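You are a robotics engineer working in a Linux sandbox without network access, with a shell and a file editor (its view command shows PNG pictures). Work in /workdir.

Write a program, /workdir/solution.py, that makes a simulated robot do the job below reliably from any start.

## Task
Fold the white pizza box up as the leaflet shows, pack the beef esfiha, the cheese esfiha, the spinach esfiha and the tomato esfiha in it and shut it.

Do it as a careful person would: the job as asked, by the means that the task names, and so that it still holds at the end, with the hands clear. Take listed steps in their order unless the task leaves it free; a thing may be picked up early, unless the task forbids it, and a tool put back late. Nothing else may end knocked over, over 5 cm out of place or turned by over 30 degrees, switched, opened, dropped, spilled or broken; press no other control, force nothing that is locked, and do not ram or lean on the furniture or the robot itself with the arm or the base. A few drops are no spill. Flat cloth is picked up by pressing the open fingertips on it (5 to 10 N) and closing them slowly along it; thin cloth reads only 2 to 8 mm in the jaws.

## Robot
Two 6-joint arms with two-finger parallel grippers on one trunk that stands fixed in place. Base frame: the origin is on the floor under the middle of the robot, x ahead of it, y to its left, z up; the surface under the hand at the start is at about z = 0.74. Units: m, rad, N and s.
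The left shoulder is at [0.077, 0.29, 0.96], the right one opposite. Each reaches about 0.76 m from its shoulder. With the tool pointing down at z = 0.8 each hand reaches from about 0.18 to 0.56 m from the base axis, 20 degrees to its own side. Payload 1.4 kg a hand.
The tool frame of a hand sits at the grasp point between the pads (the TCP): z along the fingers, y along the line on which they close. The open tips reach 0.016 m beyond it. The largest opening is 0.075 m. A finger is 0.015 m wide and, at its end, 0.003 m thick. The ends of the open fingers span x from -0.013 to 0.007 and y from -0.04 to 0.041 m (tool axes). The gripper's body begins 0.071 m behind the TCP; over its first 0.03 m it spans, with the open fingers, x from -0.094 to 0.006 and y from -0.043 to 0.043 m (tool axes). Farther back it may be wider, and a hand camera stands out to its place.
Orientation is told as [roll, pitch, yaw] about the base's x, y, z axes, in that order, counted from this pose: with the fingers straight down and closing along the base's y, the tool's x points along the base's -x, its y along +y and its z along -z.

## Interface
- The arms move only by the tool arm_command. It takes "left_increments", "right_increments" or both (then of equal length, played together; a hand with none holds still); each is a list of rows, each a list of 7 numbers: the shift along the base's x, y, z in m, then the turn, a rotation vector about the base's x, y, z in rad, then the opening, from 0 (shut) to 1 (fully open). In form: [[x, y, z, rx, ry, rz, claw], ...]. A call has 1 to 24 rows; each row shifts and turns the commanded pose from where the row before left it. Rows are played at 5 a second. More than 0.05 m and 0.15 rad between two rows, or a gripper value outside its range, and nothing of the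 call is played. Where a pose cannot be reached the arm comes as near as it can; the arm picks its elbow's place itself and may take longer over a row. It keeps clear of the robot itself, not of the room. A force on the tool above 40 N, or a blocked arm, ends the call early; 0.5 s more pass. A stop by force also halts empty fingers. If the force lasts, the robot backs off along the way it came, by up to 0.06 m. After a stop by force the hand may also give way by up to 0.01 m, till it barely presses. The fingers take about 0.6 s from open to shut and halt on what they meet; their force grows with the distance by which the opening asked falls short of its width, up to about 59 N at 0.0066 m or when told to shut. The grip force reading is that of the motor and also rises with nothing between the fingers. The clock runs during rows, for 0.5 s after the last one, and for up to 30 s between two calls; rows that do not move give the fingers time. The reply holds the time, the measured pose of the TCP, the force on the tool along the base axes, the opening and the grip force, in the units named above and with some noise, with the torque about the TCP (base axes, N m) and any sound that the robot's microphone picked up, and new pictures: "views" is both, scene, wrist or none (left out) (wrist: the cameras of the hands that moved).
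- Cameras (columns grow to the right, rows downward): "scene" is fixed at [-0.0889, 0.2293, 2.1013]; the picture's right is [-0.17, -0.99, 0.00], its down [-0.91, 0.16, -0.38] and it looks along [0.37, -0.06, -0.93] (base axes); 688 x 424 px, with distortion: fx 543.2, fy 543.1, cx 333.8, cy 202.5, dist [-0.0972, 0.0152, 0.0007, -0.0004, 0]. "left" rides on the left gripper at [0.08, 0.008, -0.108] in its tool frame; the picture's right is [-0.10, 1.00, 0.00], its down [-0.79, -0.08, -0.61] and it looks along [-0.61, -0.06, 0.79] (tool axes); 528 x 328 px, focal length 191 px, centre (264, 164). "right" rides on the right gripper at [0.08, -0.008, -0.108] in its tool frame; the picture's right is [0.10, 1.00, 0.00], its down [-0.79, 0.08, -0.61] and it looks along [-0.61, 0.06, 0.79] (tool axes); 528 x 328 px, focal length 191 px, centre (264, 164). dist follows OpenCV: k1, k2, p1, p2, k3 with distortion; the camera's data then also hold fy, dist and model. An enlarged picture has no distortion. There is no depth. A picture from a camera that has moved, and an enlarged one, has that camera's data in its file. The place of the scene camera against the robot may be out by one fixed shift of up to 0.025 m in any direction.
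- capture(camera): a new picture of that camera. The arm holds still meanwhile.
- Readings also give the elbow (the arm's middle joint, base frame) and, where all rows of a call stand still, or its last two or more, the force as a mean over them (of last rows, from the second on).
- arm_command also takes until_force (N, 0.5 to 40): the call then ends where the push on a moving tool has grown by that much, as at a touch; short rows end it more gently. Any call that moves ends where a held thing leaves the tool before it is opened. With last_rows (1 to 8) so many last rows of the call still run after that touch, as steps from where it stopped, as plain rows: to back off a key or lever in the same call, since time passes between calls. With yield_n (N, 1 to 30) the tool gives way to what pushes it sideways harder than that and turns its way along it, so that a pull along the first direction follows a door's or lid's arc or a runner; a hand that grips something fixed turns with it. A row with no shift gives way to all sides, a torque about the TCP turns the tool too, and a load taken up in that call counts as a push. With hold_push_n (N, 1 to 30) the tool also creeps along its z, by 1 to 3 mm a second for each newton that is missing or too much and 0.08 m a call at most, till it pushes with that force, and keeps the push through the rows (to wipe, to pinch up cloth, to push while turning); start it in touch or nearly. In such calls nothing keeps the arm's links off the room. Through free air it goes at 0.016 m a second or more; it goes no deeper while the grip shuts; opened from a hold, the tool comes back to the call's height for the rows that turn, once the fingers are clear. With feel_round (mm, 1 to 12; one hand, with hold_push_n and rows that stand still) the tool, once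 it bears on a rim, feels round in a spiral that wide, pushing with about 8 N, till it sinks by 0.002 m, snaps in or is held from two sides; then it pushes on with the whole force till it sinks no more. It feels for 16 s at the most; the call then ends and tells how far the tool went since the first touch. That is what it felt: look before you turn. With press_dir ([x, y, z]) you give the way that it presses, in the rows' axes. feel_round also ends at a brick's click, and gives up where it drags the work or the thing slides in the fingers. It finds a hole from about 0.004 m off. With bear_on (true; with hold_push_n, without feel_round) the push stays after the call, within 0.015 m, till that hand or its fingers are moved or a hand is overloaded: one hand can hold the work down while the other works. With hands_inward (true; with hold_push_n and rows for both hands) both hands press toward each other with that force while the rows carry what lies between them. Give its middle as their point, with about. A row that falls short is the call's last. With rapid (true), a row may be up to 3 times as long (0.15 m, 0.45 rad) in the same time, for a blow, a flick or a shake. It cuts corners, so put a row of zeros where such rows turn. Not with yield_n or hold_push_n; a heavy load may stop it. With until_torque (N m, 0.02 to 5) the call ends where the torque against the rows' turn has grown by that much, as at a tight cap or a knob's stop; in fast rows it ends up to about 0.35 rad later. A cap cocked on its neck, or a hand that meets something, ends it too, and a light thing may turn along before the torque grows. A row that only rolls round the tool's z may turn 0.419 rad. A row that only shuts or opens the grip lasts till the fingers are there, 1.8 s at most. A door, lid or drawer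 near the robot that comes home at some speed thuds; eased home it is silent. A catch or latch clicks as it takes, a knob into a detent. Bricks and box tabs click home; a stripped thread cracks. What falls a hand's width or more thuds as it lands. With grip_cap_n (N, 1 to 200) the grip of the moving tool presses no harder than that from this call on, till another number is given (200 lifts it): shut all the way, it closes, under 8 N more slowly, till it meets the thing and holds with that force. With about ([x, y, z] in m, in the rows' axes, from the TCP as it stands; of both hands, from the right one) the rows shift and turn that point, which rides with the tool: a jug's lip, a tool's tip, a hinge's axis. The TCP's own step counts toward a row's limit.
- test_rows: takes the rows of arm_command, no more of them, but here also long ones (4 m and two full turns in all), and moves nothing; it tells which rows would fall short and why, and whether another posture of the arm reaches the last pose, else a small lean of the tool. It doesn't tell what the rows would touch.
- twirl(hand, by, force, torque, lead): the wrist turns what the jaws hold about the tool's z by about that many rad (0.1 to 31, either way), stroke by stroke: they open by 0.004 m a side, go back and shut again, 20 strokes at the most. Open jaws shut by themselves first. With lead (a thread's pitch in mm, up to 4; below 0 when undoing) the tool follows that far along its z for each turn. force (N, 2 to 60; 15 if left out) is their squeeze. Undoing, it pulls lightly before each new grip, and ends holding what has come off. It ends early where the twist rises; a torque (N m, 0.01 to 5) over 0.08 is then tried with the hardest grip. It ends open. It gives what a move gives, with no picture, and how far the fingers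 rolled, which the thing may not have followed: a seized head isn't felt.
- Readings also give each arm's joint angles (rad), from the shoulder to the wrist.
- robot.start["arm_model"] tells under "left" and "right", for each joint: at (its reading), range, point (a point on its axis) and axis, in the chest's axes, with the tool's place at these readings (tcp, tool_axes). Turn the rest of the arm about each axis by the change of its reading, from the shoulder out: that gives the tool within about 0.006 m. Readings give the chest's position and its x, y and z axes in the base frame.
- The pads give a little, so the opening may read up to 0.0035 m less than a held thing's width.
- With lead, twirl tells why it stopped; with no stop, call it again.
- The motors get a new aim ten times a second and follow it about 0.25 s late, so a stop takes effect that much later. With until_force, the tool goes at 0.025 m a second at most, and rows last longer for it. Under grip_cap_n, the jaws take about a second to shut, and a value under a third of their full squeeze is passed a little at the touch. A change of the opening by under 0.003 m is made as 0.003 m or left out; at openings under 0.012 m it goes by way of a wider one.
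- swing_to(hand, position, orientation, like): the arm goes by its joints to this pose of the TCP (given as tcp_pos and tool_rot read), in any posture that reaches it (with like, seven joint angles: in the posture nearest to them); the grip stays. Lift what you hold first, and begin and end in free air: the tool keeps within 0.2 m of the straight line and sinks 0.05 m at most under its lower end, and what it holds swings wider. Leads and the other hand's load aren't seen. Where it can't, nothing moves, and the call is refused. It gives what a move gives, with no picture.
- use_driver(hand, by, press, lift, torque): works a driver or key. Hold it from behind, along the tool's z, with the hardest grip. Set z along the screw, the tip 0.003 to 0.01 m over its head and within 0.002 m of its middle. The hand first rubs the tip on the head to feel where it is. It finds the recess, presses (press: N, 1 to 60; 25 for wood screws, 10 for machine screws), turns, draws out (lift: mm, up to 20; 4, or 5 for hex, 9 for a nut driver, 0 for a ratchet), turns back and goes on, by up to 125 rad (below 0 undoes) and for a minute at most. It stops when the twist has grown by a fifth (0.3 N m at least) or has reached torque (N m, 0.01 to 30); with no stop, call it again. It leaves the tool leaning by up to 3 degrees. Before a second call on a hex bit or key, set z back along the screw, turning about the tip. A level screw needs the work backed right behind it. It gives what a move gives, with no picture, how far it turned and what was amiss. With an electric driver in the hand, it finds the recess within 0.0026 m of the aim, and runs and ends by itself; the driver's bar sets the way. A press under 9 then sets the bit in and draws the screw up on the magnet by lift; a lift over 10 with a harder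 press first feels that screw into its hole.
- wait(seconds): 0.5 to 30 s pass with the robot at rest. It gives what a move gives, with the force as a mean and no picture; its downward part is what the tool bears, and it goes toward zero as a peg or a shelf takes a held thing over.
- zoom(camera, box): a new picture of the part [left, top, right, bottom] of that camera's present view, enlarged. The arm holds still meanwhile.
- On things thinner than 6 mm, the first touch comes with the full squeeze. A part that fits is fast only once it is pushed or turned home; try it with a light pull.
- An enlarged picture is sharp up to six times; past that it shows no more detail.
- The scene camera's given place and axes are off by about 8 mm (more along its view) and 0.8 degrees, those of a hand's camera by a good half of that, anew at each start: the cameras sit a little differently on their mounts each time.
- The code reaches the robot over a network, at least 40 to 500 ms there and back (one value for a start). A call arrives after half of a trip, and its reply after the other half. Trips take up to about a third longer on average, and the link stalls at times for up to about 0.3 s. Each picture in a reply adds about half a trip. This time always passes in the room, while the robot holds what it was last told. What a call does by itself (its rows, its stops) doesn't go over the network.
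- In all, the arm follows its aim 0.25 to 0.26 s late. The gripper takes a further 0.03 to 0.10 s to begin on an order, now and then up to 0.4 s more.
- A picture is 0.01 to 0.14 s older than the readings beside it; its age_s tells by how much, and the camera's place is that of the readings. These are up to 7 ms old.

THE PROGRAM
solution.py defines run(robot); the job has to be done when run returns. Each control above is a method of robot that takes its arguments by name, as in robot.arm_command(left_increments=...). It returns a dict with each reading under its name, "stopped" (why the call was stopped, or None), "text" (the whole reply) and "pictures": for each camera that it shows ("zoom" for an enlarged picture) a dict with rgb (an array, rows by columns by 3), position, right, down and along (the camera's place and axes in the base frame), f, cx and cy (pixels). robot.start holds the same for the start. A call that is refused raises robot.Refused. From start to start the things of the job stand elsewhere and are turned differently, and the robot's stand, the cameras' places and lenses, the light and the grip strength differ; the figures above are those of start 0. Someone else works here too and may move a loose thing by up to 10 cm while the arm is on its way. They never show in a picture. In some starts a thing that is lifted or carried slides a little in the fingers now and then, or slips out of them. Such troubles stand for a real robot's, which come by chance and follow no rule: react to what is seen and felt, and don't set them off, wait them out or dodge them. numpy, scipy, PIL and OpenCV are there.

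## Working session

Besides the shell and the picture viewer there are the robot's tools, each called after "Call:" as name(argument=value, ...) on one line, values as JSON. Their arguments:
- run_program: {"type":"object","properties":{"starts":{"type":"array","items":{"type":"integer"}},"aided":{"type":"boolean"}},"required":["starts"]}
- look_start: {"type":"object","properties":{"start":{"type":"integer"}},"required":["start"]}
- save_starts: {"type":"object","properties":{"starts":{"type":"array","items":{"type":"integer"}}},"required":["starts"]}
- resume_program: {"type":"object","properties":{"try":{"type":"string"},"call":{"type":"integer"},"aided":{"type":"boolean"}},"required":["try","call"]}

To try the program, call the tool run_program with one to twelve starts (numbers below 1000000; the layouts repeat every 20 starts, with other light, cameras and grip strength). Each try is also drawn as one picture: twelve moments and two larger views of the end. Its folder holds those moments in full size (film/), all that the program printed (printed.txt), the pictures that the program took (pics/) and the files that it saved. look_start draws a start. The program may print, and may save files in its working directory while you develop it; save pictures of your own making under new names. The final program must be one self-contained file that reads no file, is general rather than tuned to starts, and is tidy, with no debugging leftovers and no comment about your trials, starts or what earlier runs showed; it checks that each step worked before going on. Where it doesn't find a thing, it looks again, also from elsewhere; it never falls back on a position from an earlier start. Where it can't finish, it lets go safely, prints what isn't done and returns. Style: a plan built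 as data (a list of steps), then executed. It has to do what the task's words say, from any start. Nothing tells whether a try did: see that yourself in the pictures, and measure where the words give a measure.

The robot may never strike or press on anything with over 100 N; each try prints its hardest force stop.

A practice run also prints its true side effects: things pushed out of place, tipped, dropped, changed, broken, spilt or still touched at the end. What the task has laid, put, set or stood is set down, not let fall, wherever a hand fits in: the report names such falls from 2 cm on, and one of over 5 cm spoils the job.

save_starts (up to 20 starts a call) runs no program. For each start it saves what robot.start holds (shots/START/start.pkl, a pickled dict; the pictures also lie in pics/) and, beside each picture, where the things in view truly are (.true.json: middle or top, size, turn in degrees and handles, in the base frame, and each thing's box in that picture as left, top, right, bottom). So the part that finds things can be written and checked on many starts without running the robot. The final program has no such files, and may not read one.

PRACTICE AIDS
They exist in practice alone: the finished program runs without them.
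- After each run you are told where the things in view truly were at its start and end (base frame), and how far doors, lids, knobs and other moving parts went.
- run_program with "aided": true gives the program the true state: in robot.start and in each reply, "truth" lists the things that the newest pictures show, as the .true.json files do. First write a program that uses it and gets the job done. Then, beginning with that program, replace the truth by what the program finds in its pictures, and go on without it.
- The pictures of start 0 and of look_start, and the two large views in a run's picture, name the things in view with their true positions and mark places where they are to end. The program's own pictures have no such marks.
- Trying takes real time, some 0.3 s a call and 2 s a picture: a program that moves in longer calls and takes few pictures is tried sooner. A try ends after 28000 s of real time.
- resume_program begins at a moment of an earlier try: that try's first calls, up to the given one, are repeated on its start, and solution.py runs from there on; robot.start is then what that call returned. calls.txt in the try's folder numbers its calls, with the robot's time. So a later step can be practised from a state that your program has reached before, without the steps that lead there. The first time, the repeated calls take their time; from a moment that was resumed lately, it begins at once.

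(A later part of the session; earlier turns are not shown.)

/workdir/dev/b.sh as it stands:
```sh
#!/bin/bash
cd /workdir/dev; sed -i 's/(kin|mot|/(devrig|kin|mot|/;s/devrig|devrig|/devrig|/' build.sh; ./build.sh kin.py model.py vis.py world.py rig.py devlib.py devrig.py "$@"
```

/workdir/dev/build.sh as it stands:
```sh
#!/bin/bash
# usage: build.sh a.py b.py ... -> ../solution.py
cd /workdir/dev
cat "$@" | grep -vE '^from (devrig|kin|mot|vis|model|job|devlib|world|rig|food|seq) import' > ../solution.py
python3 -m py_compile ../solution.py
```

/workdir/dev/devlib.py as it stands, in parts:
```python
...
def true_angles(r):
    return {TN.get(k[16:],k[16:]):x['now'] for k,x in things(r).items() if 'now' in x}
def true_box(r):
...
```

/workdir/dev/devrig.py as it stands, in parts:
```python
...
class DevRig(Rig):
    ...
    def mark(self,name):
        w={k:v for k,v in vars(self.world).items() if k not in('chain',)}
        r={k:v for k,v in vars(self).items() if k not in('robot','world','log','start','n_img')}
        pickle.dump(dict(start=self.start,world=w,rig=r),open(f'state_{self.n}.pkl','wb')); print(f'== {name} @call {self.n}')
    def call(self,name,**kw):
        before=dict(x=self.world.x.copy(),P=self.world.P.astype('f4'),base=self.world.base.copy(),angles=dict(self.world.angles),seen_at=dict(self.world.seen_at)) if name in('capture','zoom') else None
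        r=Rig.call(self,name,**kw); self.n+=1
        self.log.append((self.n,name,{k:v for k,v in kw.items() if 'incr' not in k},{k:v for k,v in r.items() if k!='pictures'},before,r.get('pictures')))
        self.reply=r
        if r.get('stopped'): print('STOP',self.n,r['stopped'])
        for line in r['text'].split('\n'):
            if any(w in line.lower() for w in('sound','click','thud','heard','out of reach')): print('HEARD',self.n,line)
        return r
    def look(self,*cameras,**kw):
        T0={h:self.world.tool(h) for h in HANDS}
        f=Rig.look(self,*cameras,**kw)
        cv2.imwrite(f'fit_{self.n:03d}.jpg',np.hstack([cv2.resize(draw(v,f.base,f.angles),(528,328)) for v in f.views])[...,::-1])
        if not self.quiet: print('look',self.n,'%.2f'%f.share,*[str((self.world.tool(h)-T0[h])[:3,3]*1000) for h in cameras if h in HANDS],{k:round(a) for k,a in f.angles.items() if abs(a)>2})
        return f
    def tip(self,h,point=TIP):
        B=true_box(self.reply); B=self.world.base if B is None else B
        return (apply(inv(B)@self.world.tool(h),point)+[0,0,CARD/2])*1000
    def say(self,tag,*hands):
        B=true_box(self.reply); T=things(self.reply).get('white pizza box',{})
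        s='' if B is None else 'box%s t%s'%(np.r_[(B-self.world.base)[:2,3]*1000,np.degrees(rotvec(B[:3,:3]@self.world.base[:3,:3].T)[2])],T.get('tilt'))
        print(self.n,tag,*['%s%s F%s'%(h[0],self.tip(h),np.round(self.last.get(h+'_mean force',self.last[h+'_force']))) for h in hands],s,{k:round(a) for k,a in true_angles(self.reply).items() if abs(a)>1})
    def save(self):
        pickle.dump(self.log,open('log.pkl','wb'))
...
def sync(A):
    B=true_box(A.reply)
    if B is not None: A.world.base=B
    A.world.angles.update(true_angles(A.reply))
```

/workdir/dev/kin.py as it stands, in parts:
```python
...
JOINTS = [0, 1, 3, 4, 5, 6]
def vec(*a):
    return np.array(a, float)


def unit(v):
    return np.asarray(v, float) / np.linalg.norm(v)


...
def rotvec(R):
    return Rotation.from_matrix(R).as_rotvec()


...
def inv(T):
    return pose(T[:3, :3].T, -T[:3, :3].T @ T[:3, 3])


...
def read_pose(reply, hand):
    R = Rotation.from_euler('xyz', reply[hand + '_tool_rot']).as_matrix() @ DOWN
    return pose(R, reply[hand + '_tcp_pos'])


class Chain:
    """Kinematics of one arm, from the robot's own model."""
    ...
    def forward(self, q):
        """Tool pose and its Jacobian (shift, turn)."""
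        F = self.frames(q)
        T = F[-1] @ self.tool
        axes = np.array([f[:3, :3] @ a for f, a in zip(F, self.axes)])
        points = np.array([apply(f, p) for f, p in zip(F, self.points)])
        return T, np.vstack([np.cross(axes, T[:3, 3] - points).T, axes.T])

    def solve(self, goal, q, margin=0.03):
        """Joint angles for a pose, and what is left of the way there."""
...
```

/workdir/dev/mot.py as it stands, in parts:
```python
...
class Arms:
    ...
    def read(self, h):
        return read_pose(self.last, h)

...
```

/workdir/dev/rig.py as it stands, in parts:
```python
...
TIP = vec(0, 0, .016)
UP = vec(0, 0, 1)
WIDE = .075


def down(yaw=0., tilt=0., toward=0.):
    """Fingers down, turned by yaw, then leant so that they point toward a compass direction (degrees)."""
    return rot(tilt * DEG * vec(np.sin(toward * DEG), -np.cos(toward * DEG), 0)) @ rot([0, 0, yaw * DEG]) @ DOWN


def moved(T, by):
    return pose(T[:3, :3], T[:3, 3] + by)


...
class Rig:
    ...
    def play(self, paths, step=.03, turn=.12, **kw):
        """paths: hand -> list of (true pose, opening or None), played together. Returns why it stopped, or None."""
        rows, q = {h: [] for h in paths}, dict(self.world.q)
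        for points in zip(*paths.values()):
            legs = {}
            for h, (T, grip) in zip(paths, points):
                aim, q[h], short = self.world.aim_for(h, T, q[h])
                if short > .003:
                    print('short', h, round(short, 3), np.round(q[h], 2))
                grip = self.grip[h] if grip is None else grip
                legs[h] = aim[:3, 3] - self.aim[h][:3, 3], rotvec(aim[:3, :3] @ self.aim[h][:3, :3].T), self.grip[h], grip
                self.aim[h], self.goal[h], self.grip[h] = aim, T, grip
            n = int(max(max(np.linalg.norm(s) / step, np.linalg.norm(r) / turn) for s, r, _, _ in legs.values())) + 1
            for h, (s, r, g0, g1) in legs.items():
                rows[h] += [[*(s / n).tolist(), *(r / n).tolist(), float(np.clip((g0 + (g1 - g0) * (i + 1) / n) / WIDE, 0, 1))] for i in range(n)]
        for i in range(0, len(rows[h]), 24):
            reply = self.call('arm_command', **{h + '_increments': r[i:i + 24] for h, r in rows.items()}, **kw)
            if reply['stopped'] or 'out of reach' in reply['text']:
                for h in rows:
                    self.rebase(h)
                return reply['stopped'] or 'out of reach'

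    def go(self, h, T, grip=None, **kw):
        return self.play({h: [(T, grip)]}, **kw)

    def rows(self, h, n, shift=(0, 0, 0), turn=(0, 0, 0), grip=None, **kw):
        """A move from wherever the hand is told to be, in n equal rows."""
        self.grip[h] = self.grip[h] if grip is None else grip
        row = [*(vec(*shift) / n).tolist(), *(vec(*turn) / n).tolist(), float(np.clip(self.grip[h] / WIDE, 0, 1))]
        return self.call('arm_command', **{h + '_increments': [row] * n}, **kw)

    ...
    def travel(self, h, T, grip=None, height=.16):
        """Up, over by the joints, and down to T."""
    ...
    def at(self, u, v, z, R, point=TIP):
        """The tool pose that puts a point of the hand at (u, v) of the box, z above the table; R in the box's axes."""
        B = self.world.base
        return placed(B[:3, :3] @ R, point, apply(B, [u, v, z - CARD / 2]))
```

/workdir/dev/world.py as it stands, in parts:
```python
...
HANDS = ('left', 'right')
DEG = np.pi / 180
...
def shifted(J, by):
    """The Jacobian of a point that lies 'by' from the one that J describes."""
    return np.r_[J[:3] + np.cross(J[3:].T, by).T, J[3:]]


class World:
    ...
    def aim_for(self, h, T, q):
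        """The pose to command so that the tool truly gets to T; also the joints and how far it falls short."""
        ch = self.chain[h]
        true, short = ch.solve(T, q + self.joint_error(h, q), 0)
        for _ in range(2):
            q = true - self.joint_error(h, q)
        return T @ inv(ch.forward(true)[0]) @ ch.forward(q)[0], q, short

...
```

```bash
cd /workdir/dev; python3 - <<'E'
s=open('devrig.py').read()
s=s.replace("print('HEARD',self.n,line)\n","print('HEARD',self.n,line.replace('hand out of reach, approached as far as the arm can','')[:150])\n        if 'out of reach' in r['text']:\n            self.short=getattr(self,'short',0)+1\n            if self.short>2: self.save(); raise SystemExit\n")
s=s.replace("print('STOP',self.n,r['stopped'])","print('STOP',self.n,r['stopped'][:90])")
open('devrig.py','w').write(s)
E
cat > e9.py <<'E'
PRESS=[0,0,-1]
def run(robot):
    A=DevRig(robot,resume='/workdir/runs/014_start17/state_60.pkl'); A.reply=robot.start; W=A.world; sync(A)
    R=down(70,45,60)
    A.travel('right',A.at(0.05,-.04,.012,R),0); A.rows('right',8,hold_push_n=18,press_dir=PRESS); sync(A)
    R=down(-90,8,0); g=.045; pad=vec(0,-g/2,.016)
    A.travel('left',A.at(-.145,.04,.03,R,pad),g); A.go('left',A.at(-.145,.04,.012,R,pad))
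    ang=lambda:round(true_angles(A.reply).get('sideN',-1),1)
    def P(phi):
        f=phi*DEG; z=min(.033,.048*np.sin(f)-.003); return A.at(-.0915-.048*np.cos(f)-.0015*np.sin(f)+(.004 if phi<50 else 0),.04,z,R,pad)
    for phi,hold in ((45,0),(45,10),(60,0),(75,0),(90,0),(90,10),(105,0),(120,0)):
        cur=ang(); A.play({'left':[(P(f),None) for f in np.arange(cur,phi+1,5)]+[(P(phi),None)]}); a1=ang(); F=np.round(A.last['left_force'])
        if hold: A.call('wait',seconds=hold); F=np.round(A.last['left_force'])
        a2=ang(); A.go('left',moved(A.goal['left'],-W.base[:3,0]*.03)); a3=ang(); A.call('wait',seconds=3); print(A.n,phi,hold,a1,a2,F,'->',a3,ang(),(true_box(A.reply)-W.base)[:2,3]*1000); sync(A)
    A.save()
E
./b.sh e9.py
```

```text
(no output)
```

Call:
resume_program(try="014_start17", call=60, aided=true)

```text
start 17: the program ran to its end; ended at 199 s after 30 calls; force stops 0; side effects: none; picture: runs/016_start17/film.png
truly, at the start (base frame, m): white pizza box middle [0.381, 0.153, 0.741], turned 14.0 degrees; beef esfiha middle [0.253, -0.211, 0.752], turned -97.0 degrees; white pizza box inside top [0.381, 0.155, 0.743], turned 14.0 degrees; cheese esfiha middle [0.327, -0.163, 0.752], turned -27.0 degrees; spinach esfiha middle [0.388, -0.227, 0.752], turned 43.0 degrees; tomato esfiha middle [0.462, -0.179, 0.752], turned 113.0 degrees; esfiha tray middle [0.358, -0.195, 0.744], turned -97.0 degrees; white pizza box left side middle [0.269, 0.125, 0.741], turned to 0.0 degrees (shut 90.0, open 0.0); white pizza box left front ear middle [0.299, 0.006, 0.741], turned to -0.0 degrees (shut 90.0, open 0.0); white pizza box front wall middle [0.41, 0.036, 0.741], turned to -0.0 degrees (shut 90.0, open 0.0); white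 pizza box wall top middle [0.417, 0.009, 0.741], turned to -0.0 degrees (shut 90.0, open 0.0); white pizza box inner wall middle [0.424, -0.017, 0.741], turned to 0.0 degrees (shut 90.0, open 0.0); white pizza box left back ear middle [0.24, 0.242, 0.741], turned to 0.0 degrees (shut 90.0, open 0.0); white pizza box back wall middle [0.352, 0.27, 0.741], turned to -0.0 degrees (shut 90.0, open 0.0); white pizza box right side middle [0.494, 0.181, 0.741], turned to 0.0 degrees (shut 90.0, open 0.0); white pizza box right front ear middle [0.523, 0.062, 0.741], turned to -0.0 degrees (shut 90.0, open 0.0)
truly, at the end (base frame, m): white pizza box middle [0.453, 0.177, 0.741], turned 7.0 degrees; beef esfiha middle [0.253, -0.211, 0.752], turned -97.0 degrees; white pizza box inside top [0.452, 0.179, 0.743], turned 7.0 degrees; cheese esfiha middle [0.327, -0.163, 0.752], turned -27.0 degrees; white pizza box left side middle [0.338, 0.163, 0.747], turned to 13.2 degrees (shut 90.0, open 0.0); white pizza box left back ear middle [0.324, 0.282, 0.747], turned to 0.4 degrees (shut 90.0, open 0.0); white pizza box wall top middle [0.471, 0.03, 0.742], turned to 0.0 degrees (shut 90.0, open 0.0); white pizza box back wall middle [0.438, 0.297, 0.741], turned to -0.0 degrees (shut 90.0, open 0.0); white pizza box inner wall middle [0.474, 0.003, 0.742], turned to 0.0 degrees (shut 90.0, open 0.0); white pizza box front wall middle [0.467, 0.057, 0.742], turned to 0.1 degrees (shut 90.0, open 0.0); white pizza box left front ear middle [0.354, 0.042, 0.747], turned to -0.2 degrees (shut 90.0, open 0.0); white pizza box right front ear middle [0.582, 0.07, 0.742], turned to 0.6 degrees (shut 90.0, open 0.0); white pizza box right side middle [0.567, 0.191, 0.742], turned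 to 0.0 degrees (shut 90.0, open 0.0); white pizza box left lid wing middle [0.318, 0.402, 0.742], turned to 0.2 degrees (shut 90.0, open 0.0); white pizza box right back ear middle [0.552, 0.311, 0.742], turned to 0.2 degrees (shut 90.0, open 0.0); white pizza box lid middle [0.424, 0.412, 0.741], turned to -0.0 degrees (shut 90.0, open 0.0)
truly, parts that move: white pizza box left side turns from 90 (shut) to 0 (open) degrees: 0 at the start, 0 to 18.9 on the way, 13.2 at the end; white pizza box left front ear turns from 90 (shut) to 0 (open) degrees: -0 at the start, -0.2 to -0 on the way, -0.2 at the end; white pizza box front wall turns from 90 (shut) to 0 (open) degrees: -0 at the start, -0 to 0.3 on the way, 0.1 at the end; white pizza box wall top turns from 90 (shut) to 0 (open) degrees: -0 at the start, -0 to -0 on the way, 0 at the end; white pizza box inner wall turns from 90 (shut) to 0 (open) degrees: 0 at the start, 0 to 0 on the way, 0 at the end; white pizza box left back ear turns from 90 (shut) to 0 (open) degrees: 0 at the start, 0 to 0.4 on the way, 0.4 at the end; white pizza box back wall turns from 90 (shut) to 0 (open) degrees: -0 at the start, -0.8 to -0 on the way, -0 at the end; white pizza box right side turns from 90 (shut) to 0 (open) degrees: 0 at the start, 0 to 0 on the way, 0 at the end
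HEARD 61 right : row 11 (row 11: the arm would meet the other arm; short by 0.018 m and 0.052 rad)
67 45 0 18.6 18.6 [-1. -1. -1.] -> 18.6 18.6 [4.6 2. ]
71 45 10 17.6 17.6 [-2. -1. -1.] -> 17.6 17.6 [5.  1.2]
74 60 0 17.2 17.2 [-3.  3.  0.] -> 17.1 17.1 [13.   3.6]
77 75 0 18.3 18.3 [-4.  2.  0.] -> 18.1 18.1 [19.2  3.4]
80 90 0 18.9 18.9 [-5.  1.  2.] -> 18.5 18.5 [27.   5.8]
84 90 10 15.5 15.5 [-1. -0.  1.] -> 15.5 15.5 [1.6 1.6]
87 105 0 13.1 13.1 [-2.  1.  1.] -> 13.1 13.1 [-0.4  0. ]
90 120 0 13.2 13.2 [-2.  1.  1.] -> 13.2 13.2 [-2.  -0.6]
```

```bash
cd /workdir/dev; python3 - <<'E'
s=open('e9.py').read()
s=s.replace("""    R=down(70,45,60)
    A.travel('right',A.at(0.05,-.04,.012,R),0); A.rows('right',8,hold_push_n=18,press_dir=PRESS); sync(A)
""","""    A.travel('left',A.at(-.13,.16,.15,down(-90)))
    R=down(70,42,60)
    A.travel('right',A.at(0.03,-.05,.012,R),0); A.rows('right',12,hold_push_n=20,press_dir=PRESS,bear_on=True); A.say('hold','right'); sync(A)
""").replace(",.04,",",.03,")
open('e9.py','w').write(s)
E
./b.sh e9.py
```

```text
(no output)
```

Call:
resume_program(try="014_start17", call=60, aided=true)

```text
start 17: the program ran to its end; ended at 191 s after 29 calls; force stops 0; side effects: esfiha box is still touched; esfiha box inner is still touched; picture: runs/017_start17/film.png
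truly, at the start (base frame, m): white pizza box middle [0.381, 0.153, 0.741], turned 14.0 degrees; beef esfiha middle [0.253, -0.211, 0.752], turned -97.0 degrees; white pizza box inside top [0.381, 0.155, 0.743], turned 14.0 degrees; cheese esfiha middle [0.327, -0.163, 0.752], turned -27.0 degrees; spinach esfiha middle [0.388, -0.227, 0.752], turned 43.0 degrees; tomato esfiha middle [0.462, -0.179, 0.752], turned 113.0 degrees; esfiha tray middle [0.358, -0.195, 0.744], turned -97.0 degrees; white pizza box left side middle [0.269, 0.125, 0.741], turned to 0.0 degrees (shut 90.0, open 0.0); white pizza box left front ear middle [0.299, 0.006, 0.741], turned to -0.0 degrees (shut 90.0, open 0.0); white pizza box front wall middle [0.41, 0.036, 0.741], turned to -0.0 degrees (shut 90.0, open 0.0); white pizza box wall top middle [0.417, 0.009, 0.741], turned to -0.0 degrees (shut 90.0, open 0.0); white pizza box inner wall middle [0.424, -0.017, 0.741], turned to 0.0 degrees (shut 90.0, open 0.0); white pizza box left back ear middle [0.24, 0.242, 0.741], turned to 0.0 degrees (shut 90.0, open 0.0); white pizza box back wall middle [0.352, 0.27, 0.741], turned to -0.0 degrees (shut 90.0, open 0.0); white pizza box right side middle [0.494, 0.181, 0.741], turned to 0.0 degrees (shut 90.0, open 0.0); white pizza box right front ear middle [0.523, 0.062, 0.741], turned to -0.0 degrees (shut 90.0, open 0.0)
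truly, at the end (base frame, m): white pizza box middle [0.391, 0.168, 0.741], turned 15.0 degrees; white pizza box inside top [0.39, 0.17, 0.743], turned 15.0 degrees; cheese esfiha middle [0.327, -0.163, 0.752], turned -27.0 degrees; spinach esfiha middle [0.388, -0.227, 0.752], turned 43.0 degrees; tomato esfiha middle [0.462, -0.179, 0.752], turned 113.0 degrees; white pizza box left side middle [0.28, 0.138, 0.747], turned to 13.1 degrees (shut 90.0, open 0.0); white pizza box right side middle [0.502, 0.198, 0.742], turned to 0.1 degrees (shut 90.0, open 0.0); white pizza box left back ear middle [0.249, 0.254, 0.747], turned to 0.6 degrees (shut 90.0, open 0.0); white pizza box right front ear middle [0.534, 0.08, 0.742], turned to 0.1 degrees (shut 90.0, open 0.0); white pizza box front wall middle [0.422, 0.051, 0.741], turned to 0.0 degrees (shut 90.0, open 0.0); white pizza box wall top middle [0.429, 0.025, 0.742], turned to -0.1 degrees (shut 90.0, open 0.0); white pizza box back wall middle [0.359, 0.285, 0.741], turned to 0.0 degrees (shut 90.0, open 0.0); white pizza box inner wall middle [0.436, -0.001, 0.741], turned to 0.0 degrees (shut 90.0, open 0.0); white pizza box left front ear middle [0.311, 0.02, 0.747], turned to 0.0 degrees (shut 90.0, open 0.0); white pizza box right back ear middle [0.471, 0.314, 0.742], turned to 0.2 degrees (shut 90.0, open 0.0); white pizza box left lid wing middle [0.226, 0.372, 0.742], turned to 0.1 degrees (shut 90.0, open 0.0)
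truly, parts that move: white pizza box left side turns from 90 (shut) to 0 (open) degrees: 0 at the start, 0 to 18.7 on the way, 13.1 at the end; white pizza box left front ear turns from 90 (shut) to 0 (open) degrees: -0 at the start, -0 to -0 on the way, 0 at the end; white pizza box front wall turns from 90 (shut) to 0 (open) degrees: -0 at the start, -0 to 0.3 on the way, 0 at the end; white pizza box wall top turns from 90 (shut) to 0 (open) degrees: -0 at the start, -0.1 to -0 on the way, -0.1 at the end; white pizza box inner wall turns from 90 (shut) to 0 (open) degrees: 0 at the start, 0 to 0 on the way, 0 at the end; white pizza box left back ear turns from 90 (shut) to 0 (open) degrees: 0 at the start, 0 to 0.6 on the way, 0.6 at the end; white pizza box back wall turns from 90 (shut) to 0 (open) degrees: -0 at the start, -0 to -0 on the way, 0 at the end; white pizza box right side turns from 90 (shut) to 0 (open) degrees: 0 at the start, 0 to 0.1 on the way, 0.1 at the end
63 hold r[ 56.5 -34.3  -3.5] F[-2. -2. 10.] box[6.  8.  1.3] t0 {'sideN': 18}
HEARD 66 left : row 1 (row 1: the arm would meet the other arm; short by 0.011 m and 0.0 rad)
68 45 0 18.5 18.5 [-1.  0.  2.] -> 18.3 18.3 [0. 0.]
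72 45 10 17.9 17.9 [-0. -0. -0.] -> 17.9 17.9 [0.2 0. ]
75 60 0 17.7 17.7 [-0.  1. -0.] -> 17.7 17.7 [0. 0.]
78 75 0 17.8 17.8 [ 0. -2. -1.] -> 17.8 17.8 [0. 0.]
81 90 0 17.1 17.1 [-2.  0.  1.] -> 17.1 17.1 [0. 0.]
85 90 10 13.2 13.2 [-1. -0.  1.] -> 13.2 13.2 [0. 0.]
HEARD 86 left : row 19 (row 19: the arm would meet the other arm; short by 0.004 m and 0.0 rad)
88 105 0 13.1 13.1 [-1.  1.  1.] -> 13.1 13.1 [0. 0.]
HEARD 89 left : row 1 (row 1: the arm would meet the other arm; short by 0.015 m and 0.0 rad)
```

```bash
cd /workdir/dev; sed -i "s/before,r.get('pictures')))/before,r.get('pictures'),{h:a.copy() for h,a in self.aim.items()}))/" devrig.py
cat > e9.py <<'E'
def run(robot):
    A=DevRig(robot,resume='/workdir/runs/014_start17/state_60.pkl'); A.reply=robot.start; W=A.world; sync(A)
    A.travel('left',A.at(-.13,.16,.15,down(-90)))
    R=down(70,42,60)
    A.travel('right',A.at(0.04,-.06,.02,R),0); A.look('right'); A.go('right',A.at(0.04,-.06,.008,R)); A.say('hover','right')
    T=A.goal['right']; inward=unit((W.chain['right'].points[0]-T[:3,3])*[1,1,0])
    for d in (.006,.012,.018): A.go('right',moved(T,(inward*.35-UP)*d)); A.say('hold','right')
    sync(A)
    R=down(-90,14,0); g=.03; pad=vec(0,-g/2,.016)
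    A.travel('left',A.at(-.148,.04,.03,R,pad),g); A.look('left'); A.go('left',A.at(-.148,.04,.006,R,pad)); A.mark('ready')
    ang=lambda:round(true_angles(A.reply).get('sideN',-1),1)
    def P(phi,push=.005):
        f=phi*DEG; z=min(.033,.048*np.sin(f)-.009); top=.0015+.048*np.sin(f)
        return A.at(-.0915-.048*np.cos(f)-.0015*np.sin(f)+(top-z)*np.tan(14*DEG)*(phi<80)+push,.04,z,R,pad)
    A.go('left',P(18)); A.say('touch','left')
    for phi,hold in ((40,0),(60,0),(60,10),(75,0),(90,0),(90,10),(105,0),(120,0)):
        cur=ang(); A.play({'left':[(P(f),None) for f in np.arange(cur,phi+1,5)]+[(P(phi),None)]}); a1=ang(); F=np.round(A.last['left_force'])
        if hold: A.call('wait',seconds=hold); F=np.round(A.last['left_force'])
        a2=ang(); A.go('left',P(18,-.006)); a3=ang(); A.call('wait',seconds=3); print(A.n,phi,hold,a1,a2,F,'->',a3,ang(),(true_box(A.reply)-W.base)[:2,3]*1000); sync(A)
    A.save()
E
./b.sh e9.py
```

```text
(no output)
```

Call:
resume_program(try="014_start17", call=60, aided=true)

```text
start 17: the program ran to its end; ended at 207 s after 39 calls; force stops 0; side effects: sweet carousel leaflet was pushed out of place; esfiha box is still touched; esfiha box left side is still touched; picture: runs/018_start17/film.png
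truly, at the start (base frame, m): white pizza box middle [0.381, 0.153, 0.741], turned 14.0 degrees; beef esfiha middle [0.253, -0.211, 0.752], turned -97.0 degrees; white pizza box inside top [0.381, 0.155, 0.743], turned 14.0 degrees; cheese esfiha middle [0.327, -0.163, 0.752], turned -27.0 degrees; spinach esfiha middle [0.388, -0.227, 0.752], turned 43.0 degrees; tomato esfiha middle [0.462, -0.179, 0.752], turned 113.0 degrees; esfiha tray middle [0.358, -0.195, 0.744], turned -97.0 degrees; white pizza box left side middle [0.269, 0.125, 0.741], turned to 0.0 degrees (shut 90.0, open 0.0); white pizza box left front ear middle [0.299, 0.006, 0.741], turned to -0.0 degrees (shut 90.0, open 0.0); white pizza box front wall middle [0.41, 0.036, 0.741], turned to -0.0 degrees (shut 90.0, open 0.0); white pizza box wall top middle [0.417, 0.009, 0.741], turned to -0.0 degrees (shut 90.0, open 0.0); white pizza box inner wall middle [0.424, -0.017, 0.741], turned to 0.0 degrees (shut 90.0, open 0.0); white pizza box left back ear middle [0.24, 0.242, 0.741], turned to 0.0 degrees (shut 90.0, open 0.0); white pizza box back wall middle [0.352, 0.27, 0.741], turned to -0.0 degrees (shut 90.0, open 0.0); white pizza box right side middle [0.494, 0.181, 0.741], turned to 0.0 degrees (shut 90.0, open 0.0); white pizza box right front ear middle [0.523, 0.062, 0.741], turned to -0.0 degrees (shut 90.0, open 0.0)
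truly, at the end (base frame, m): white pizza box middle [0.467, 0.186, 0.742], turned -1.0 degrees; white pizza box inside top [0.467, 0.188, 0.743], turned -1.0 degrees; cheese esfiha middle [0.327, -0.163, 0.752], turned -27.0 degrees; spinach esfiha middle [0.388, -0.227, 0.752], turned 43.0 degrees; tomato esfiha middle [0.462, -0.179, 0.752], turned 113.0 degrees; white pizza box left side middle [0.352, 0.188, 0.749], turned to 17.2 degrees (shut 90.0, open 0.0); white pizza box front wall middle [0.464, 0.065, 0.742], turned to 0.5 degrees (shut 90.0, open 0.0); white pizza box wall top middle [0.464, 0.038, 0.742], turned to -0.0 degrees (shut 90.0, open 0.0); white pizza box left back ear middle [0.355, 0.309, 0.749], turned to 0.5 degrees (shut 90.0, open 0.0); white pizza box inner wall middle [0.463, 0.011, 0.742], turned to -0.0 degrees (shut 90.0, open 0.0); white pizza box left front ear middle [0.35, 0.066, 0.749], turned to 0.0 degrees (shut 90.0, open 0.0); white pizza box right front ear middle [0.58, 0.061, 0.743], turned to 0.0 degrees (shut 90.0, open 0.0); white pizza box right side middle [0.582, 0.184, 0.744], turned to 4.2 degrees (shut 90.0, open 0.0); white pizza box back wall middle [0.469, 0.307, 0.742], turned to -0.1 degrees (shut 90.0, open 0.0); white pizza box left lid wing middle [0.366, 0.428, 0.742], turned to 0.1 degrees (shut 90.0, open 0.0); white pizza box right back ear middle [0.584, 0.304, 0.744], turned to 1.2 degrees (shut 90.0, open 0.0)
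truly, parts that move: white pizza box left side turns from 90 (shut) to 0 (open) degrees: 0 at the start, 0 to 41.7 on the way, 17.2 at the end; white pizza box left front ear turns from 90 (shut) to 0 (open) degrees: -0 at the start, -0 to -0 on the way, 0 at the end; white pizza box front wall turns from 90 (shut) to 0 (open) degrees: -0 at the start, -0 to 1.3 on the way, 0.5 at the end; white pizza box wall top turns from 90 (shut) to 0 (open) degrees: -0 at the start, -0 to -0 on the way, -0 at the end; white pizza box inner wall turns from 90 (shut) to 0 (open) degrees: 0 at the start, 0 to 0 on the way, -0 at the end; white pizza box left back ear turns from 90 (shut) to 0 (open) degrees: 0 at the start, 0 to 0.6 on the way, 0.5 at the end; white pizza box back wall turns from 90 (shut) to 0 (open) degrees: -0 at the start, -1.4 to -0 on the way, -0.1 at the end; white pizza box right side turns from 90 (shut) to 0 (open) degrees: 0 at the start, 0 to 4.3 on the way, 4.2 at the end
look 64 0.94 [ 1.6 -0.5  2.2] {'sideN': 19}
65 hover r[ 40.7 -59.9  13.4] F[-4. -3.  2.] box[0. 0. 0.] t0 {'sideN': 19}
66 hold r[ 38.8 -61.6   6.5] F[-1. -0.  5.] box[0.  0.2 0.1] t0 {'sideN': 19}
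67 hold r[ 38.9 -61.7   5.4] F[-0. -1.  7.] box[1.4 2.2 0.4] t0 {'sideN': 19}
68 hold r[ 38.2 -61.3   4.5] F[-2. -3. 10.] box[3.  5.  0.7] t0 {'sideN': 19}
look 71 0.95 [-0.4 -0.8 -0.2] {'sideN': 19}
== ready @call 72
73 touch l[-119.6   41.3    8.7] F[-2.  2.  0.] box[0.8 0.4 0.1] t0 {'sideN': 18}
76 40 0 25.4 25.4 [-3. -0. -2.] -> 17.1 16.8 [3.4 3. ]
79 60 0 28.1 28.1 [-3.  0. -6.] -> 14.7 14.6 [11.   5.6]
83 60 10 30.8 30.9 [-4.  1. -2.] -> 18.1 18.1 [6.4 4.4]
86 75 0 34.4 34.4 [-5.  2. -1.] -> 15.7 15.7 [12.  1.]
89 90 0 36.6 36.6 [-6.  0.  1.] -> 15.0 15.0 [12.   0.6]
93 90 10 37.7 37.7 [-6.  1.  1.] -> 13.7 13.7 [11.6  1.4]
96 105 0 40.0 40.0 [-12.  -1.   1.] -> 15.6 15.6 [11.8  3.2]
99 120 0 41.7 41.7 [-12.  -1.   4.] -> 17.3 17.2 [11.   1.8]
```

```bash
cd /workdir/dev; cat > t13.py <<'E'
from world import *
import pickle
np.set_printoptions(precision=2,suppress=True,linewidth=200)
st=pickle.load(open('../runs/014_start17/state_60.pkl','rb'))['start']
L=pickle.load(open('../runs/018_start17/log.pkl','rb'))
for h in HANDS:
    ch=Chain(st,h); X=[];Y=[]
    for n,name,kw,r,_,_,aim in L:
        if name=='capture' or (h=='right' and n<62): continue
        q=np.array(r[h+'_joint angles'])[JOINTS]; T,J=ch.forward(q); Tr=read_pose(r,h)
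        e=np.r_[(aim[h]-Tr)[:3,3],rotvec(aim[h][:3,:3]@Tr[:3,:3].T)]
        X.append(np.linalg.solve(J,e)); Y.append(-J.T@np.r_[r[h+'_force'],r[h+'_torque']])
    X=np.array(X);Y=np.array(Y)
    for j in range(6):
        p=np.polyfit(X[:,j],Y[:,j],1); print(h,j,'k %.1f off %.2f res %.2f'%(p[0],p[1],np.std(Y[:,j]-np.polyval(p,X[:,j]))),'range dq deg',np.degrees([X[:,j].min(),X[:,j].max()]),'tau',np.array([Y[:,j].min(),Y[:,j].max()]))
E
python3 t13.py
```

```text
left 0 k -7.4 off -0.18 res 0.32 range dq deg [-0.85  0.17] tau [-1.3   0.19]
left 1 k 43.2 off -0.09 res 0.57 range dq deg [-0.77  1.05] tau [-1.7   0.83]
left 2 k 108.7 off -0.46 res 1.10 range dq deg [-0.91  0.73] tau [-4.27  1.24]
left 3 k 19.5 off 0.06 res 0.31 range dq deg [-8.38  1.41] tau [-2.73  0.76]
left 4 k 13.2 off 0.10 res 0.14 range dq deg [-1.07  3.24] tau [-0.24  0.93]
left 5 k 13.1 off 0.11 res 0.10 range dq deg [-2.11  0.29] tau [-0.5   0.15]
right 0 k 88.8 off 0.22 res 0.34 range dq deg [0.01 0.2 ] tau [-0.42  1.46]
right 1 k 301.1 off 0.20 res 0.69 range dq deg [0.16 0.84] tau [-0.15  5.38]
right 2 k 14.6 off 1.45 res 0.75 range dq deg [0.34 1.28] tau [-1.    2.41]
right 3 k 12.2 off 0.31 res 0.24 range dq deg [-1.58  3.16] tau [-0.63  1.  ]
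right 4 k 11.2 off -0.01 res 0.10 range dq deg [-0.61  0.76] tau [-0.38  0.25]
right 5 k 10.5 off -0.06 res 0.04 range dq deg [0.07 1.01] tau [-0.13  0.14]
```

```bash
cd /workdir/dev; python3 - <<'E'
s=open('rig.py').read()
s=s.replace("WIDE = .075\n","WIDE = .075\nSTIFFNESS = vec(80, 80, 80, 14, 11, 11)\n")
s=s.replace("""paths: hand -> list of (true pose, opening or None), played together.""","""paths: hand -> list of (true pose, opening or None[, force of the fingertips]), played together.""")
s=s.replace("""            for h, (T, grip) in zip(paths, points):
                aim, q[h], short = self.world.aim_for(h, T, q[h])
""","""            for h, (T, grip, *push) in zip(paths, points):
                aim, q[h], short = self.world.aim_for(h, T, q[h])
                if push:
                    aim = self.loaded(h, aim, q[h], push[0])
""")
s=s.replace("""    def go(self, h, T, grip=None, **kw):
        return self.play({h: [(T, grip)]}, **kw)
""","""    def loaded(self, h, aim, q, force):
        \"\"\"The command with which the soft joints bring a force to bear at the fingertips.\"\"\"
        ch = self.world.chain[h]
        T, J = ch.forward(q)
        give = shifted(J, T[:3, :3] @ TIP)[:3].T @ force / STIFFNESS
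        return ch.forward(q + give)[0] @ inv(T) @ aim

    def go(self, h, T, grip=None, force=(0, 0, 0), **kw):
        return self.play({h: [(T, grip, force)]}, **kw)
""")
open('rig.py','w').write(s)
E
cat > e9.py <<'E'
def run(robot):
    A=DevRig(robot,resume='/workdir/runs/014_start17/state_60.pkl'); A.reply=robot.start; W=A.world; sync(A)
    A.travel('left',A.at(-.13,.16,.15,down(-90)))
    R=down(70,42,60)
    A.travel('right',A.at(0.03,-.04,.02,R),0); A.look('right'); T=A.at(0.03,-.04,.006,R); A.go('right',T)
    for N in (8,16,24,32): A.go('right',T,force=-UP*N); A.say('hold%d'%N,'right')
    sync(A)
    R=down(-90,14,0); g=.03; pad=vec(0,-g/2,.016)
    A.travel('left',A.at(-.148,.04,.03,R,pad),g); A.go('left',A.at(-.148,.04,.006,R,pad)); A.mark('ready')
    ang=lambda:round(true_angles(A.reply).get('sideN',-1),1)
    def P(phi,push=.0):
        f=phi*DEG; z=min(.033,.048*np.sin(f)-.009); top=.0015+.048*np.sin(f)
        return A.at(-.0915-.048*np.cos(f)-.0015*np.sin(f)+(top-z)*np.tan(14*DEG)*(phi<80)+push,.04,z,R,pad)
    def F(phi):
        f=min(phi+(20 if phi<60 else 0),90)*DEG; return W.base[:3,:3]@vec(np.sin(f),0,np.cos(f))*min(7,(phi-10)*.25)
    for phi,hold in ((45,0),(60,0),(60,10),(75,0),(90,0),(90,10),(105,0),(120,0)):
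        cur=ang(); A.play({'left':[(P(f),None,F(f)) for f in list(np.arange(cur,phi,6))+[phi]]}); a1=ang()
        if hold: A.call('wait',seconds=hold)
        f=np.round(W.base[:3,:3].T@A.last['left_force']); tp=A.tip('left',pad); a2=ang(); A.go('left',moved(P(max(25,phi*.45),-.015),UP*.005)); print(A.n,phi,hold,a1,a2,f,tp,'->',ang(),(true_box(A.reply)-W.base)[:2,3]*1000); sync(A)
        if W.base[0,3]>.42: break
    A.save()
E
./b.sh e9.py
```

```text
(no output)
```

Call:
resume_program(try="014_start17", call=60, aided=true)

```text
start 17: the program ran to its end; ended at 128 s after 16 calls; force stops 3, the hardest at 59 N; side effects: esfiha box is still touched; esfiha box left side is still touched; picture: runs/019_start17/film.png
truly, at the start (base frame, m): white pizza box middle [0.381, 0.153, 0.741], turned 14.0 degrees; beef esfiha middle [0.253, -0.211, 0.752], turned -97.0 degrees; white pizza box inside top [0.381, 0.155, 0.743], turned 14.0 degrees; cheese esfiha middle [0.327, -0.163, 0.752], turned -27.0 degrees; spinach esfiha middle [0.388, -0.227, 0.752], turned 43.0 degrees; tomato esfiha middle [0.462, -0.179, 0.752], turned 113.0 degrees; esfiha tray middle [0.358, -0.195, 0.744], turned -97.0 degrees; white pizza box left side middle [0.269, 0.125, 0.741], turned to 0.0 degrees (shut 90.0, open 0.0); white pizza box left front ear middle [0.299, 0.006, 0.741], turned to -0.0 degrees (shut 90.0, open 0.0); white pizza box front wall middle [0.41, 0.036, 0.741], turned to -0.0 degrees (shut 90.0, open 0.0); white pizza box wall top middle [0.417, 0.009, 0.741], turned to -0.0 degrees (shut 90.0, open 0.0); white pizza box inner wall middle [0.424, -0.017, 0.741], turned to 0.0 degrees (shut 90.0, open 0.0); white pizza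 box left back ear middle [0.24, 0.242, 0.741], turned to 0.0 degrees (shut 90.0, open 0.0); white pizza box back wall middle [0.352, 0.27, 0.741], turned to -0.0 degrees (shut 90.0, open 0.0); white pizza box right side middle [0.494, 0.181, 0.741], turned to 0.0 degrees (shut 90.0, open 0.0); white pizza box right front ear middle [0.523, 0.062, 0.741], turned to -0.0 degrees (shut 90.0, open 0.0)
truly, at the end (base frame, m): white pizza box middle [0.414, 0.17, 0.741], turned 10.0 degrees; white pizza box inside top [0.414, 0.172, 0.743], turned 10.0 degrees; cheese esfiha middle [0.327, -0.163, 0.752], turned -27.0 degrees; spinach esfiha middle [0.388, -0.227, 0.752], turned 43.0 degrees; tomato esfiha middle [0.462, -0.179, 0.752], turned 113.0 degrees; white pizza box left side middle [0.301, 0.151, 0.747], turned to 12.8 degrees (shut 90.0, open 0.0); white pizza box front wall middle [0.434, 0.051, 0.742], turned to 0.1 degrees (shut 90.0, open 0.0); white pizza box left back ear middle [0.281, 0.269, 0.747], turned to 0.6 degrees (shut 90.0, open 0.0); white pizza box wall top middle [0.439, 0.024, 0.742], turned to -0.0 degrees (shut 90.0, open 0.0); white pizza box right side middle [0.528, 0.189, 0.742], turned to 0.3 degrees (shut 90.0, open 0.0); white pizza box right front ear middle [0.548, 0.068, 0.742], turned to 0.8 degrees (shut 90.0, open 0.0); white pizza box inner wall middle [0.443, -0.003, 0.742], turned to -0.0 degrees (shut 90.0, open 0.0); white pizza box left front ear middle [0.321, 0.03, 0.747], turned to 0.0 degrees (shut 90.0, open 0.0); white pizza box back wall middle [0.394, 0.289, 0.741], turned to 0.0 degrees (shut 90.0, open 0.0); white pizza box right back ear middle [0.508, 0.308, 0.742], turned to 0.2 degrees (shut 90.0, open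 0.0); white pizza box left lid wing middle [0.27, 0.388, 0.742], turned to 0.1 degrees (shut 90.0, open 0.0)
truly, parts that move: white pizza box left side turns from 90 (shut) to 0 (open) degrees: 0 at the start, 0 to 35 on the way, 12.8 at the end; white pizza box left front ear turns from 90 (shut) to 0 (open) degrees: -0 at the start, -0 to -0 on the way, 0 at the end; white pizza box front wall turns from 90 (shut) to 0 (open) degrees: -0 at the start, -0 to 0.3 on the way, 0.1 at the end; white pizza box wall top turns from 90 (shut) to 0 (open) degrees: -0 at the start, -0 to -0 on the way, -0 at the end; white pizza box inner wall turns from 90 (shut) to 0 (open) degrees: 0 at the start, 0 to 0 on the way, -0 at the end; white pizza box left back ear turns from 90 (shut) to 0 (open) degrees: 0 at the start, 0 to 0.6 on the way, 0.6 at the end; white pizza box back wall turns from 90 (shut) to 0 (open) degrees: -0 at the start, -0 to 0.1 on the way, 0 at the end; white pizza box right side turns from 90 (shut) to 0 (open) degrees: 0 at the start, 0 to 0.3 on the way, 0.3 at the end
look 64 0.95 [0.8 0.2 2.3] {'sideN': 19}
66 hold8 r[ 23.4 -45.7  -6.8] F[-5. -8. 29.] box[0.  0.2 0.1] t0 {'sideN': 19}
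STOP 67 stopped in row 3 (right hand): the force on the tool passed its limit at 53 N (the reading
67 hold16 r[ 31.8 -38.6   4.3] F[-3. -5. 10.] box[0.2 1.4 0.3] t0 {'sideN': 19}
STOP 68 stopped in row 5 (right hand): the force on the tool passed its limit at 59 N (the reading
68 hold24 r[ 33.2 -33.3   4.7] F[-2. -2.  8.] box[1.4 3.6 0.3] t0 {'sideN': 19}
STOP 69 stopped in row 6 (right hand): the force on the tool passed its limit at 48 N (the reading
69 hold32 r[ 36.3 -27.7   4.6] F[-2. -3.  8.] box[1.4 3.6 0.3] t0 {'sideN': 19}
== ready @call 71
HEARD 72 left : row 4 (row 4: the arm would meet the other arm; short by 0.008 m and 0.017 rad)
73 45 0 35.0 35.0 [-4.  3. -4.] [-127.4   38.5   27. ] -> 18.0 [9.6 1. ]
HEARD 74 left : row 4 (row 4: the arm would meet the other arm; short by 0.012 m and 0.035 rad)
75 60 0 14.6 14.6 [-4.  3. -0.] [-135.2   32.3   15.9] -> 14.8 [9.  2.4]
HEARD 76 left : row 4 (row 4: the arm would meet the other arm; short by 0.013 m and 0.035 rad)
```

```bash
cd /workdir/dev; cat > t13.py <<'E'
from world import *
import pickle
np.set_printoptions(precision=2,suppress=True,linewidth=200)
st=pickle.load(open('../runs/014_start17/state_60.pkl','rb'))['start']
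for run,h,ns in (('019','right',(62,65,66)),('018','right',(65,66,67,68)),('018','left',(72,74,77,87,94,97,98)),('019','left',(71,))):
  L=pickle.load(open(f'../runs/{run}_start17/log.pkl','rb'))
  ch=Chain(st,h)
  for n,name,kw,r,_,_,aim in L:
    if n not in ns: continue
    q=np.array(r[h+'_joint angles'])[JOINTS]; T,J=ch.forward(q); Tr=read_pose(r,h)
    qa,_=ch.solve(aim[h]@inv(Tr)@T,q)
    print(run,h,n,'dq',np.degrees(qa-q),'tau',-J.T@np.r_[r[h+'_force'],r[h+'_torque']],r[h+'_force'],r[h+'_torque'])
E
python3 t13.py
```

```text
019 right 62 dq [ 0.43  0.4   0.97 -1.57  0.17  0.25] tau [-0.28  0.18 -0.05 -0.09  0.09 -0.06] [-0.8, -0.1, 0.6] [-0.04, 0.03, -0.03]
019 right 65 dq [ 0.5   0.45  0.15 -0.6   0.55  0.2 ] tau [-0.38 -0.29 -1.28 -0.78  0.24 -0.15] [-3.4, -3.1, 1.0] [0.04, 0.05, 0.01]
019 right 66 dq [0.49 2.14 1.24 5.04 2.02 0.39] tau [ 0.73 13.52  6.07  1.8   0.58 -0.12] [-4.6, -7.7, 29.2] [-0.2, 0.23, -0.02]
018 right 65 dq [ 0.14  0.55  0.33 -0.89  0.39  0.22] tau [-0.42  0.11 -1.   -0.63  0.25 -0.09] [-3.5, -2.9, 1.6] [0.05, -0.02, 0.03]
018 right 66 dq [ 0.15  0.47  0.35 -0.91  0.27  0.19] tau [-0.28  2.28  1.14  0.35  0.25 -0.07] [-1.0, -0.4, 4.8] [-0.04, 0.11, 0.01]
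018 right 67 dq [ 0.15  0.65  0.67 -0.31  0.48  0.19] tau [ 0.4   3.48  1.92  0.69  0.06 -0.02] [-0.1, -1.1, 7.0] [-0.08, 0.1, -0.03]
018 right 68 dq [0.02 0.91 0.82 0.49 0.64 0.18] tau [ 0.35  4.48  2.05  0.65  0.17 -0.06] [-1.5, -2.6, 9.6] [-0.1, 0.14, -0.02]
018 left 72 dq [-0.03  0.34  0.2  -0.62 -0.09  0.09] tau [ 0.12  0.14 -0.23 -0.26 -0.15  0.07] [-0.2, 1.1, 1.7] [-0.01, 0.03, -0.05]
018 left 74 dq [-0.59 -0.37 -0.18 -1.13  0.16 -0.82] tau [-0.42 -0.88 -1.22 -0.48  0.45 -0.14] [-3.0, -0.2, -2.3] [0.04, 0.01, 0.0]
018 left 77 dq [-0.44 -0.14 -0.37 -1.72  0.24 -0.87] tau [-0.16 -1.54 -1.8  -0.47  0.41 -0.19] [-2.6, 0.5, -5.5] [0.03, -0.09, 0.04]
018 left 87 dq [-0.37 -0.13 -0.17 -5.19  1.33 -1.37] tau [-0.48 -0.79 -2.14 -1.31  0.36 -0.19] [-5.7, 0.2, 0.8] [0.05, 0.1, -0.04]
018 left 94 dq [-0.34 -0.05 -0.63 -6.95  2.77 -2.04] tau [-1.3  -1.7  -4.27 -2.57  0.93 -0.5 ] [-11.6, -1.4, 0.9] [0.03, 0.17, 0.0]
018 left 97 dq [-0.6  -0.07 -0.74 -9.34  2.98 -2.42] tau [-1.24 -0.88 -4.02 -2.73  0.76 -0.46] [-12.4, -0.8, 4.1] [-0.05, 0.07, -0.07]
018 left 98 dq [-0.09 -0.37  0.03  0.94 -0.59  0.01] tau [ 0.11  0.43 -0.04 -0.18 -0.18  0.05] [-0.7, 0.8, 2.7] [0.0, 0.07, -0.05]
019 left 71 dq [-0.55  1.3   0.17 -1.47 -0.56 -0.56] tau [ 0.03  0.21  0.03 -0.11 -0.06  0.03] [-0.1, 0.3, 1.5] [0.0, 0.05, -0.01]
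```

```bash
cd /workdir/dev; sed -i 's/STIFFNESS = .*/STIFFNESS = vec(165, 305, 280, 15.5, 14, 10)/' rig.py; sed -i 's/A.at(0.03,-.04,/A.at(0.045,-.055,/g; s/for N in (8,16,24,32)/for N in (8,16,24,30)/' e9.py; ./b.sh e9.py
```

```text
(no output)
```

Call:
resume_program(try="014_start17", call=60, aided=true)

```text
start 17: the program ran to its end; ended at 170 s after 29 calls; force stops 0; side effects: esfiha box is still touched; picture: runs/020_start17/film.png
truly, at the start (base frame, m): white pizza box middle [0.381, 0.153, 0.741], turned 14.0 degrees; beef esfiha middle [0.253, -0.211, 0.752], turned -97.0 degrees; white pizza box inside top [0.381, 0.155, 0.743], turned 14.0 degrees; cheese esfiha middle [0.327, -0.163, 0.752], turned -27.0 degrees; spinach esfiha middle [0.388, -0.227, 0.752], turned 43.0 degrees; tomato esfiha middle [0.462, -0.179, 0.752], turned 113.0 degrees; esfiha tray middle [0.358, -0.195, 0.744], turned -97.0 degrees; white pizza box left side middle [0.269, 0.125, 0.741], turned to 0.0 degrees (shut 90.0, open 0.0); white pizza box left front ear middle [0.299, 0.006, 0.741], turned to -0.0 degrees (shut 90.0, open 0.0); white pizza box front wall middle [0.41, 0.036, 0.741], turned to -0.0 degrees (shut 90.0, open 0.0); white pizza box wall top middle [0.417, 0.009, 0.741], turned to -0.0 degrees (shut 90.0, open 0.0); white pizza box inner wall middle [0.424, -0.017, 0.741], turned to 0.0 degrees (shut 90.0, open 0.0); white pizza box left back ear middle [0.24, 0.242, 0.741], turned to 0.0 degrees (shut 90.0, open 0.0); white pizza box back wall middle [0.352, 0.27, 0.741], turned to -0.0 degrees (shut 90.0, open 0.0); white pizza box right side middle [0.494, 0.181, 0.741], turned to 0.0 degrees (shut 90.0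, open 0.0); white pizza box right front ear middle [0.523, 0.062, 0.741], turned to -0.0 degrees (shut 90.0, open 0.0)
truly, at the end (base frame, m): white pizza box middle [0.388, 0.162, 0.741], turned 12.0 degrees; white pizza box inside top [0.387, 0.164, 0.743], turned 12.0 degrees; cheese esfiha middle [0.327, -0.163, 0.752], turned -27.0 degrees; spinach esfiha middle [0.388, -0.227, 0.752], turned 43.0 degrees; tomato esfiha middle [0.462, -0.179, 0.752], turned 113.0 degrees; white pizza box left side middle [0.29, 0.141, 0.764], turned to 68.4 degrees (shut 90.0, open 0.0); white pizza box front wall middle [0.413, 0.044, 0.742], turned to 0.2 degrees (shut 90.0, open 0.0); white pizza box left back ear middle [0.264, 0.258, 0.764], turned to 0.2 degrees (shut 90.0, open 0.0); white pizza box wall top middle [0.419, 0.017, 0.742], turned to -0.0 degrees (shut 90.0, open 0.0); white pizza box right front ear middle [0.527, 0.067, 0.742], turned to 0.1 degrees (shut 90.0, open 0.0); white pizza box right side middle [0.501, 0.187, 0.741], turned to 0.0 degrees (shut 90.0, open 0.0); white pizza box inner wall middle [0.425, -0.009, 0.742], turned to -0.0 degrees (shut 90.0, open 0.0); white pizza box left front ear middle [0.316, 0.021, 0.764], turned to -0.0 degrees (shut 90.0, open 0.0); white pizza box back wall middle [0.362, 0.28, 0.741], turned to 0.0 degrees (shut 90.0, open 0.0); white pizza box right back ear middle [0.475, 0.304, 0.742], turned to 0.1 degrees (shut 90.0, open 0.0); white pizza box left lid wing middle [0.233, 0.374, 0.742], turned to 0.1 degrees (shut 90.0, open 0.0)
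truly, parts that move: white pizza box left side turns from 90 (shut) to 0 (open) degrees: 0 at the start, 0 to 131.5 on the way, 68.4 at the end; white pizza box left front ear turns from 90 (shut) to 0 (open) degrees: -0 at the start, -0 to -0 on the way, -0 at the end; white pizza box front wall turns from 90 (shut) to 0 (open) degrees: -0 at the start, -0 to 0.3 on the way, 0.2 at the end; white pizza box wall top turns from 90 (shut) to 0 (open) degrees: -0 at the start, -0 to -0 on the way, -0 at the end; white pizza box inner wall turns from 90 (shut) to 0 (open) degrees: 0 at the start, 0 to 0 on the way, -0 at the end; white pizza box left back ear turns from 90 (shut) to 0 (open) degrees: 0 at the start, 0 to 0.6 on the way, 0.2 at the end; white pizza box back wall turns from 90 (shut) to 0 (open) degrees: -0 at the start, -0 to -0 on the way, 0 at the end; white pizza box right side turns from 90 (shut) to 0 (open) degrees: 0 at the start, 0 to 0 on the way, 0 at the end
look 64 0.94 [1.3 0.5 2.4] {'sideN': 19}
66 hold8 r[ 40.7 -58.6   4.2] F[-1. -0.  9.] box[0. 0. 0.] t0 {'sideN': 19}
67 hold16 r[ 37.7 -59.8   0.9] F[-1. -1. 20.] box[0. 0. 0.] t0 {'sideN': 19}
68 hold24 r[ 33.3 -60.3  -3.7] F[ 1. -1. 25.] box[0. 0. 0.] t0 {'sideN': 19}
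69 hold30 r[ 31.4 -62.4  -9.3] F[ 1.  0. 26.] box[0. 0. 0.] t0 {'sideN': 19}
== ready @call 71
73 45 0 39.6 39.6 [-7.  1. -2.] [-124.3   39.9   25.9] -> 18.4 [0.4 0.4]
75 60 0 52.3 52.3 [-8. -1. -1.] [-116.5   39.7   34.1] -> 22.8 [1.  1.2]
78 60 10 54.9 56.0 [-6. -1. -1.] [-114.    39.6   33.7] -> 30.5 [1.  0.4]
80 75 0 75.1 75.1 [-8.  1.  2.] [-98.   41.2  35.5] -> 35.8 [0.2 0. ]
82 90 0 93.5 93.5 [-4. -4.  2.] [-87.8  39.4  35.8] -> 45.2 [0.2 0. ]
85 90 10 100.7 101.1 [-4. -1.  3.] [-84.2  37.9  36.7] -> 53.8 [0.2 0.4]
87 105 0 118.6 118.6 [-8.  1.  0.] [-73.3  35.7  35. ] -> 59.7 [0. 0.]
89 120 0 131.5 131.5 [-6.  1.  2.] [-63.3  37.9  34.6] -> 68.4 [0. 0.]
```

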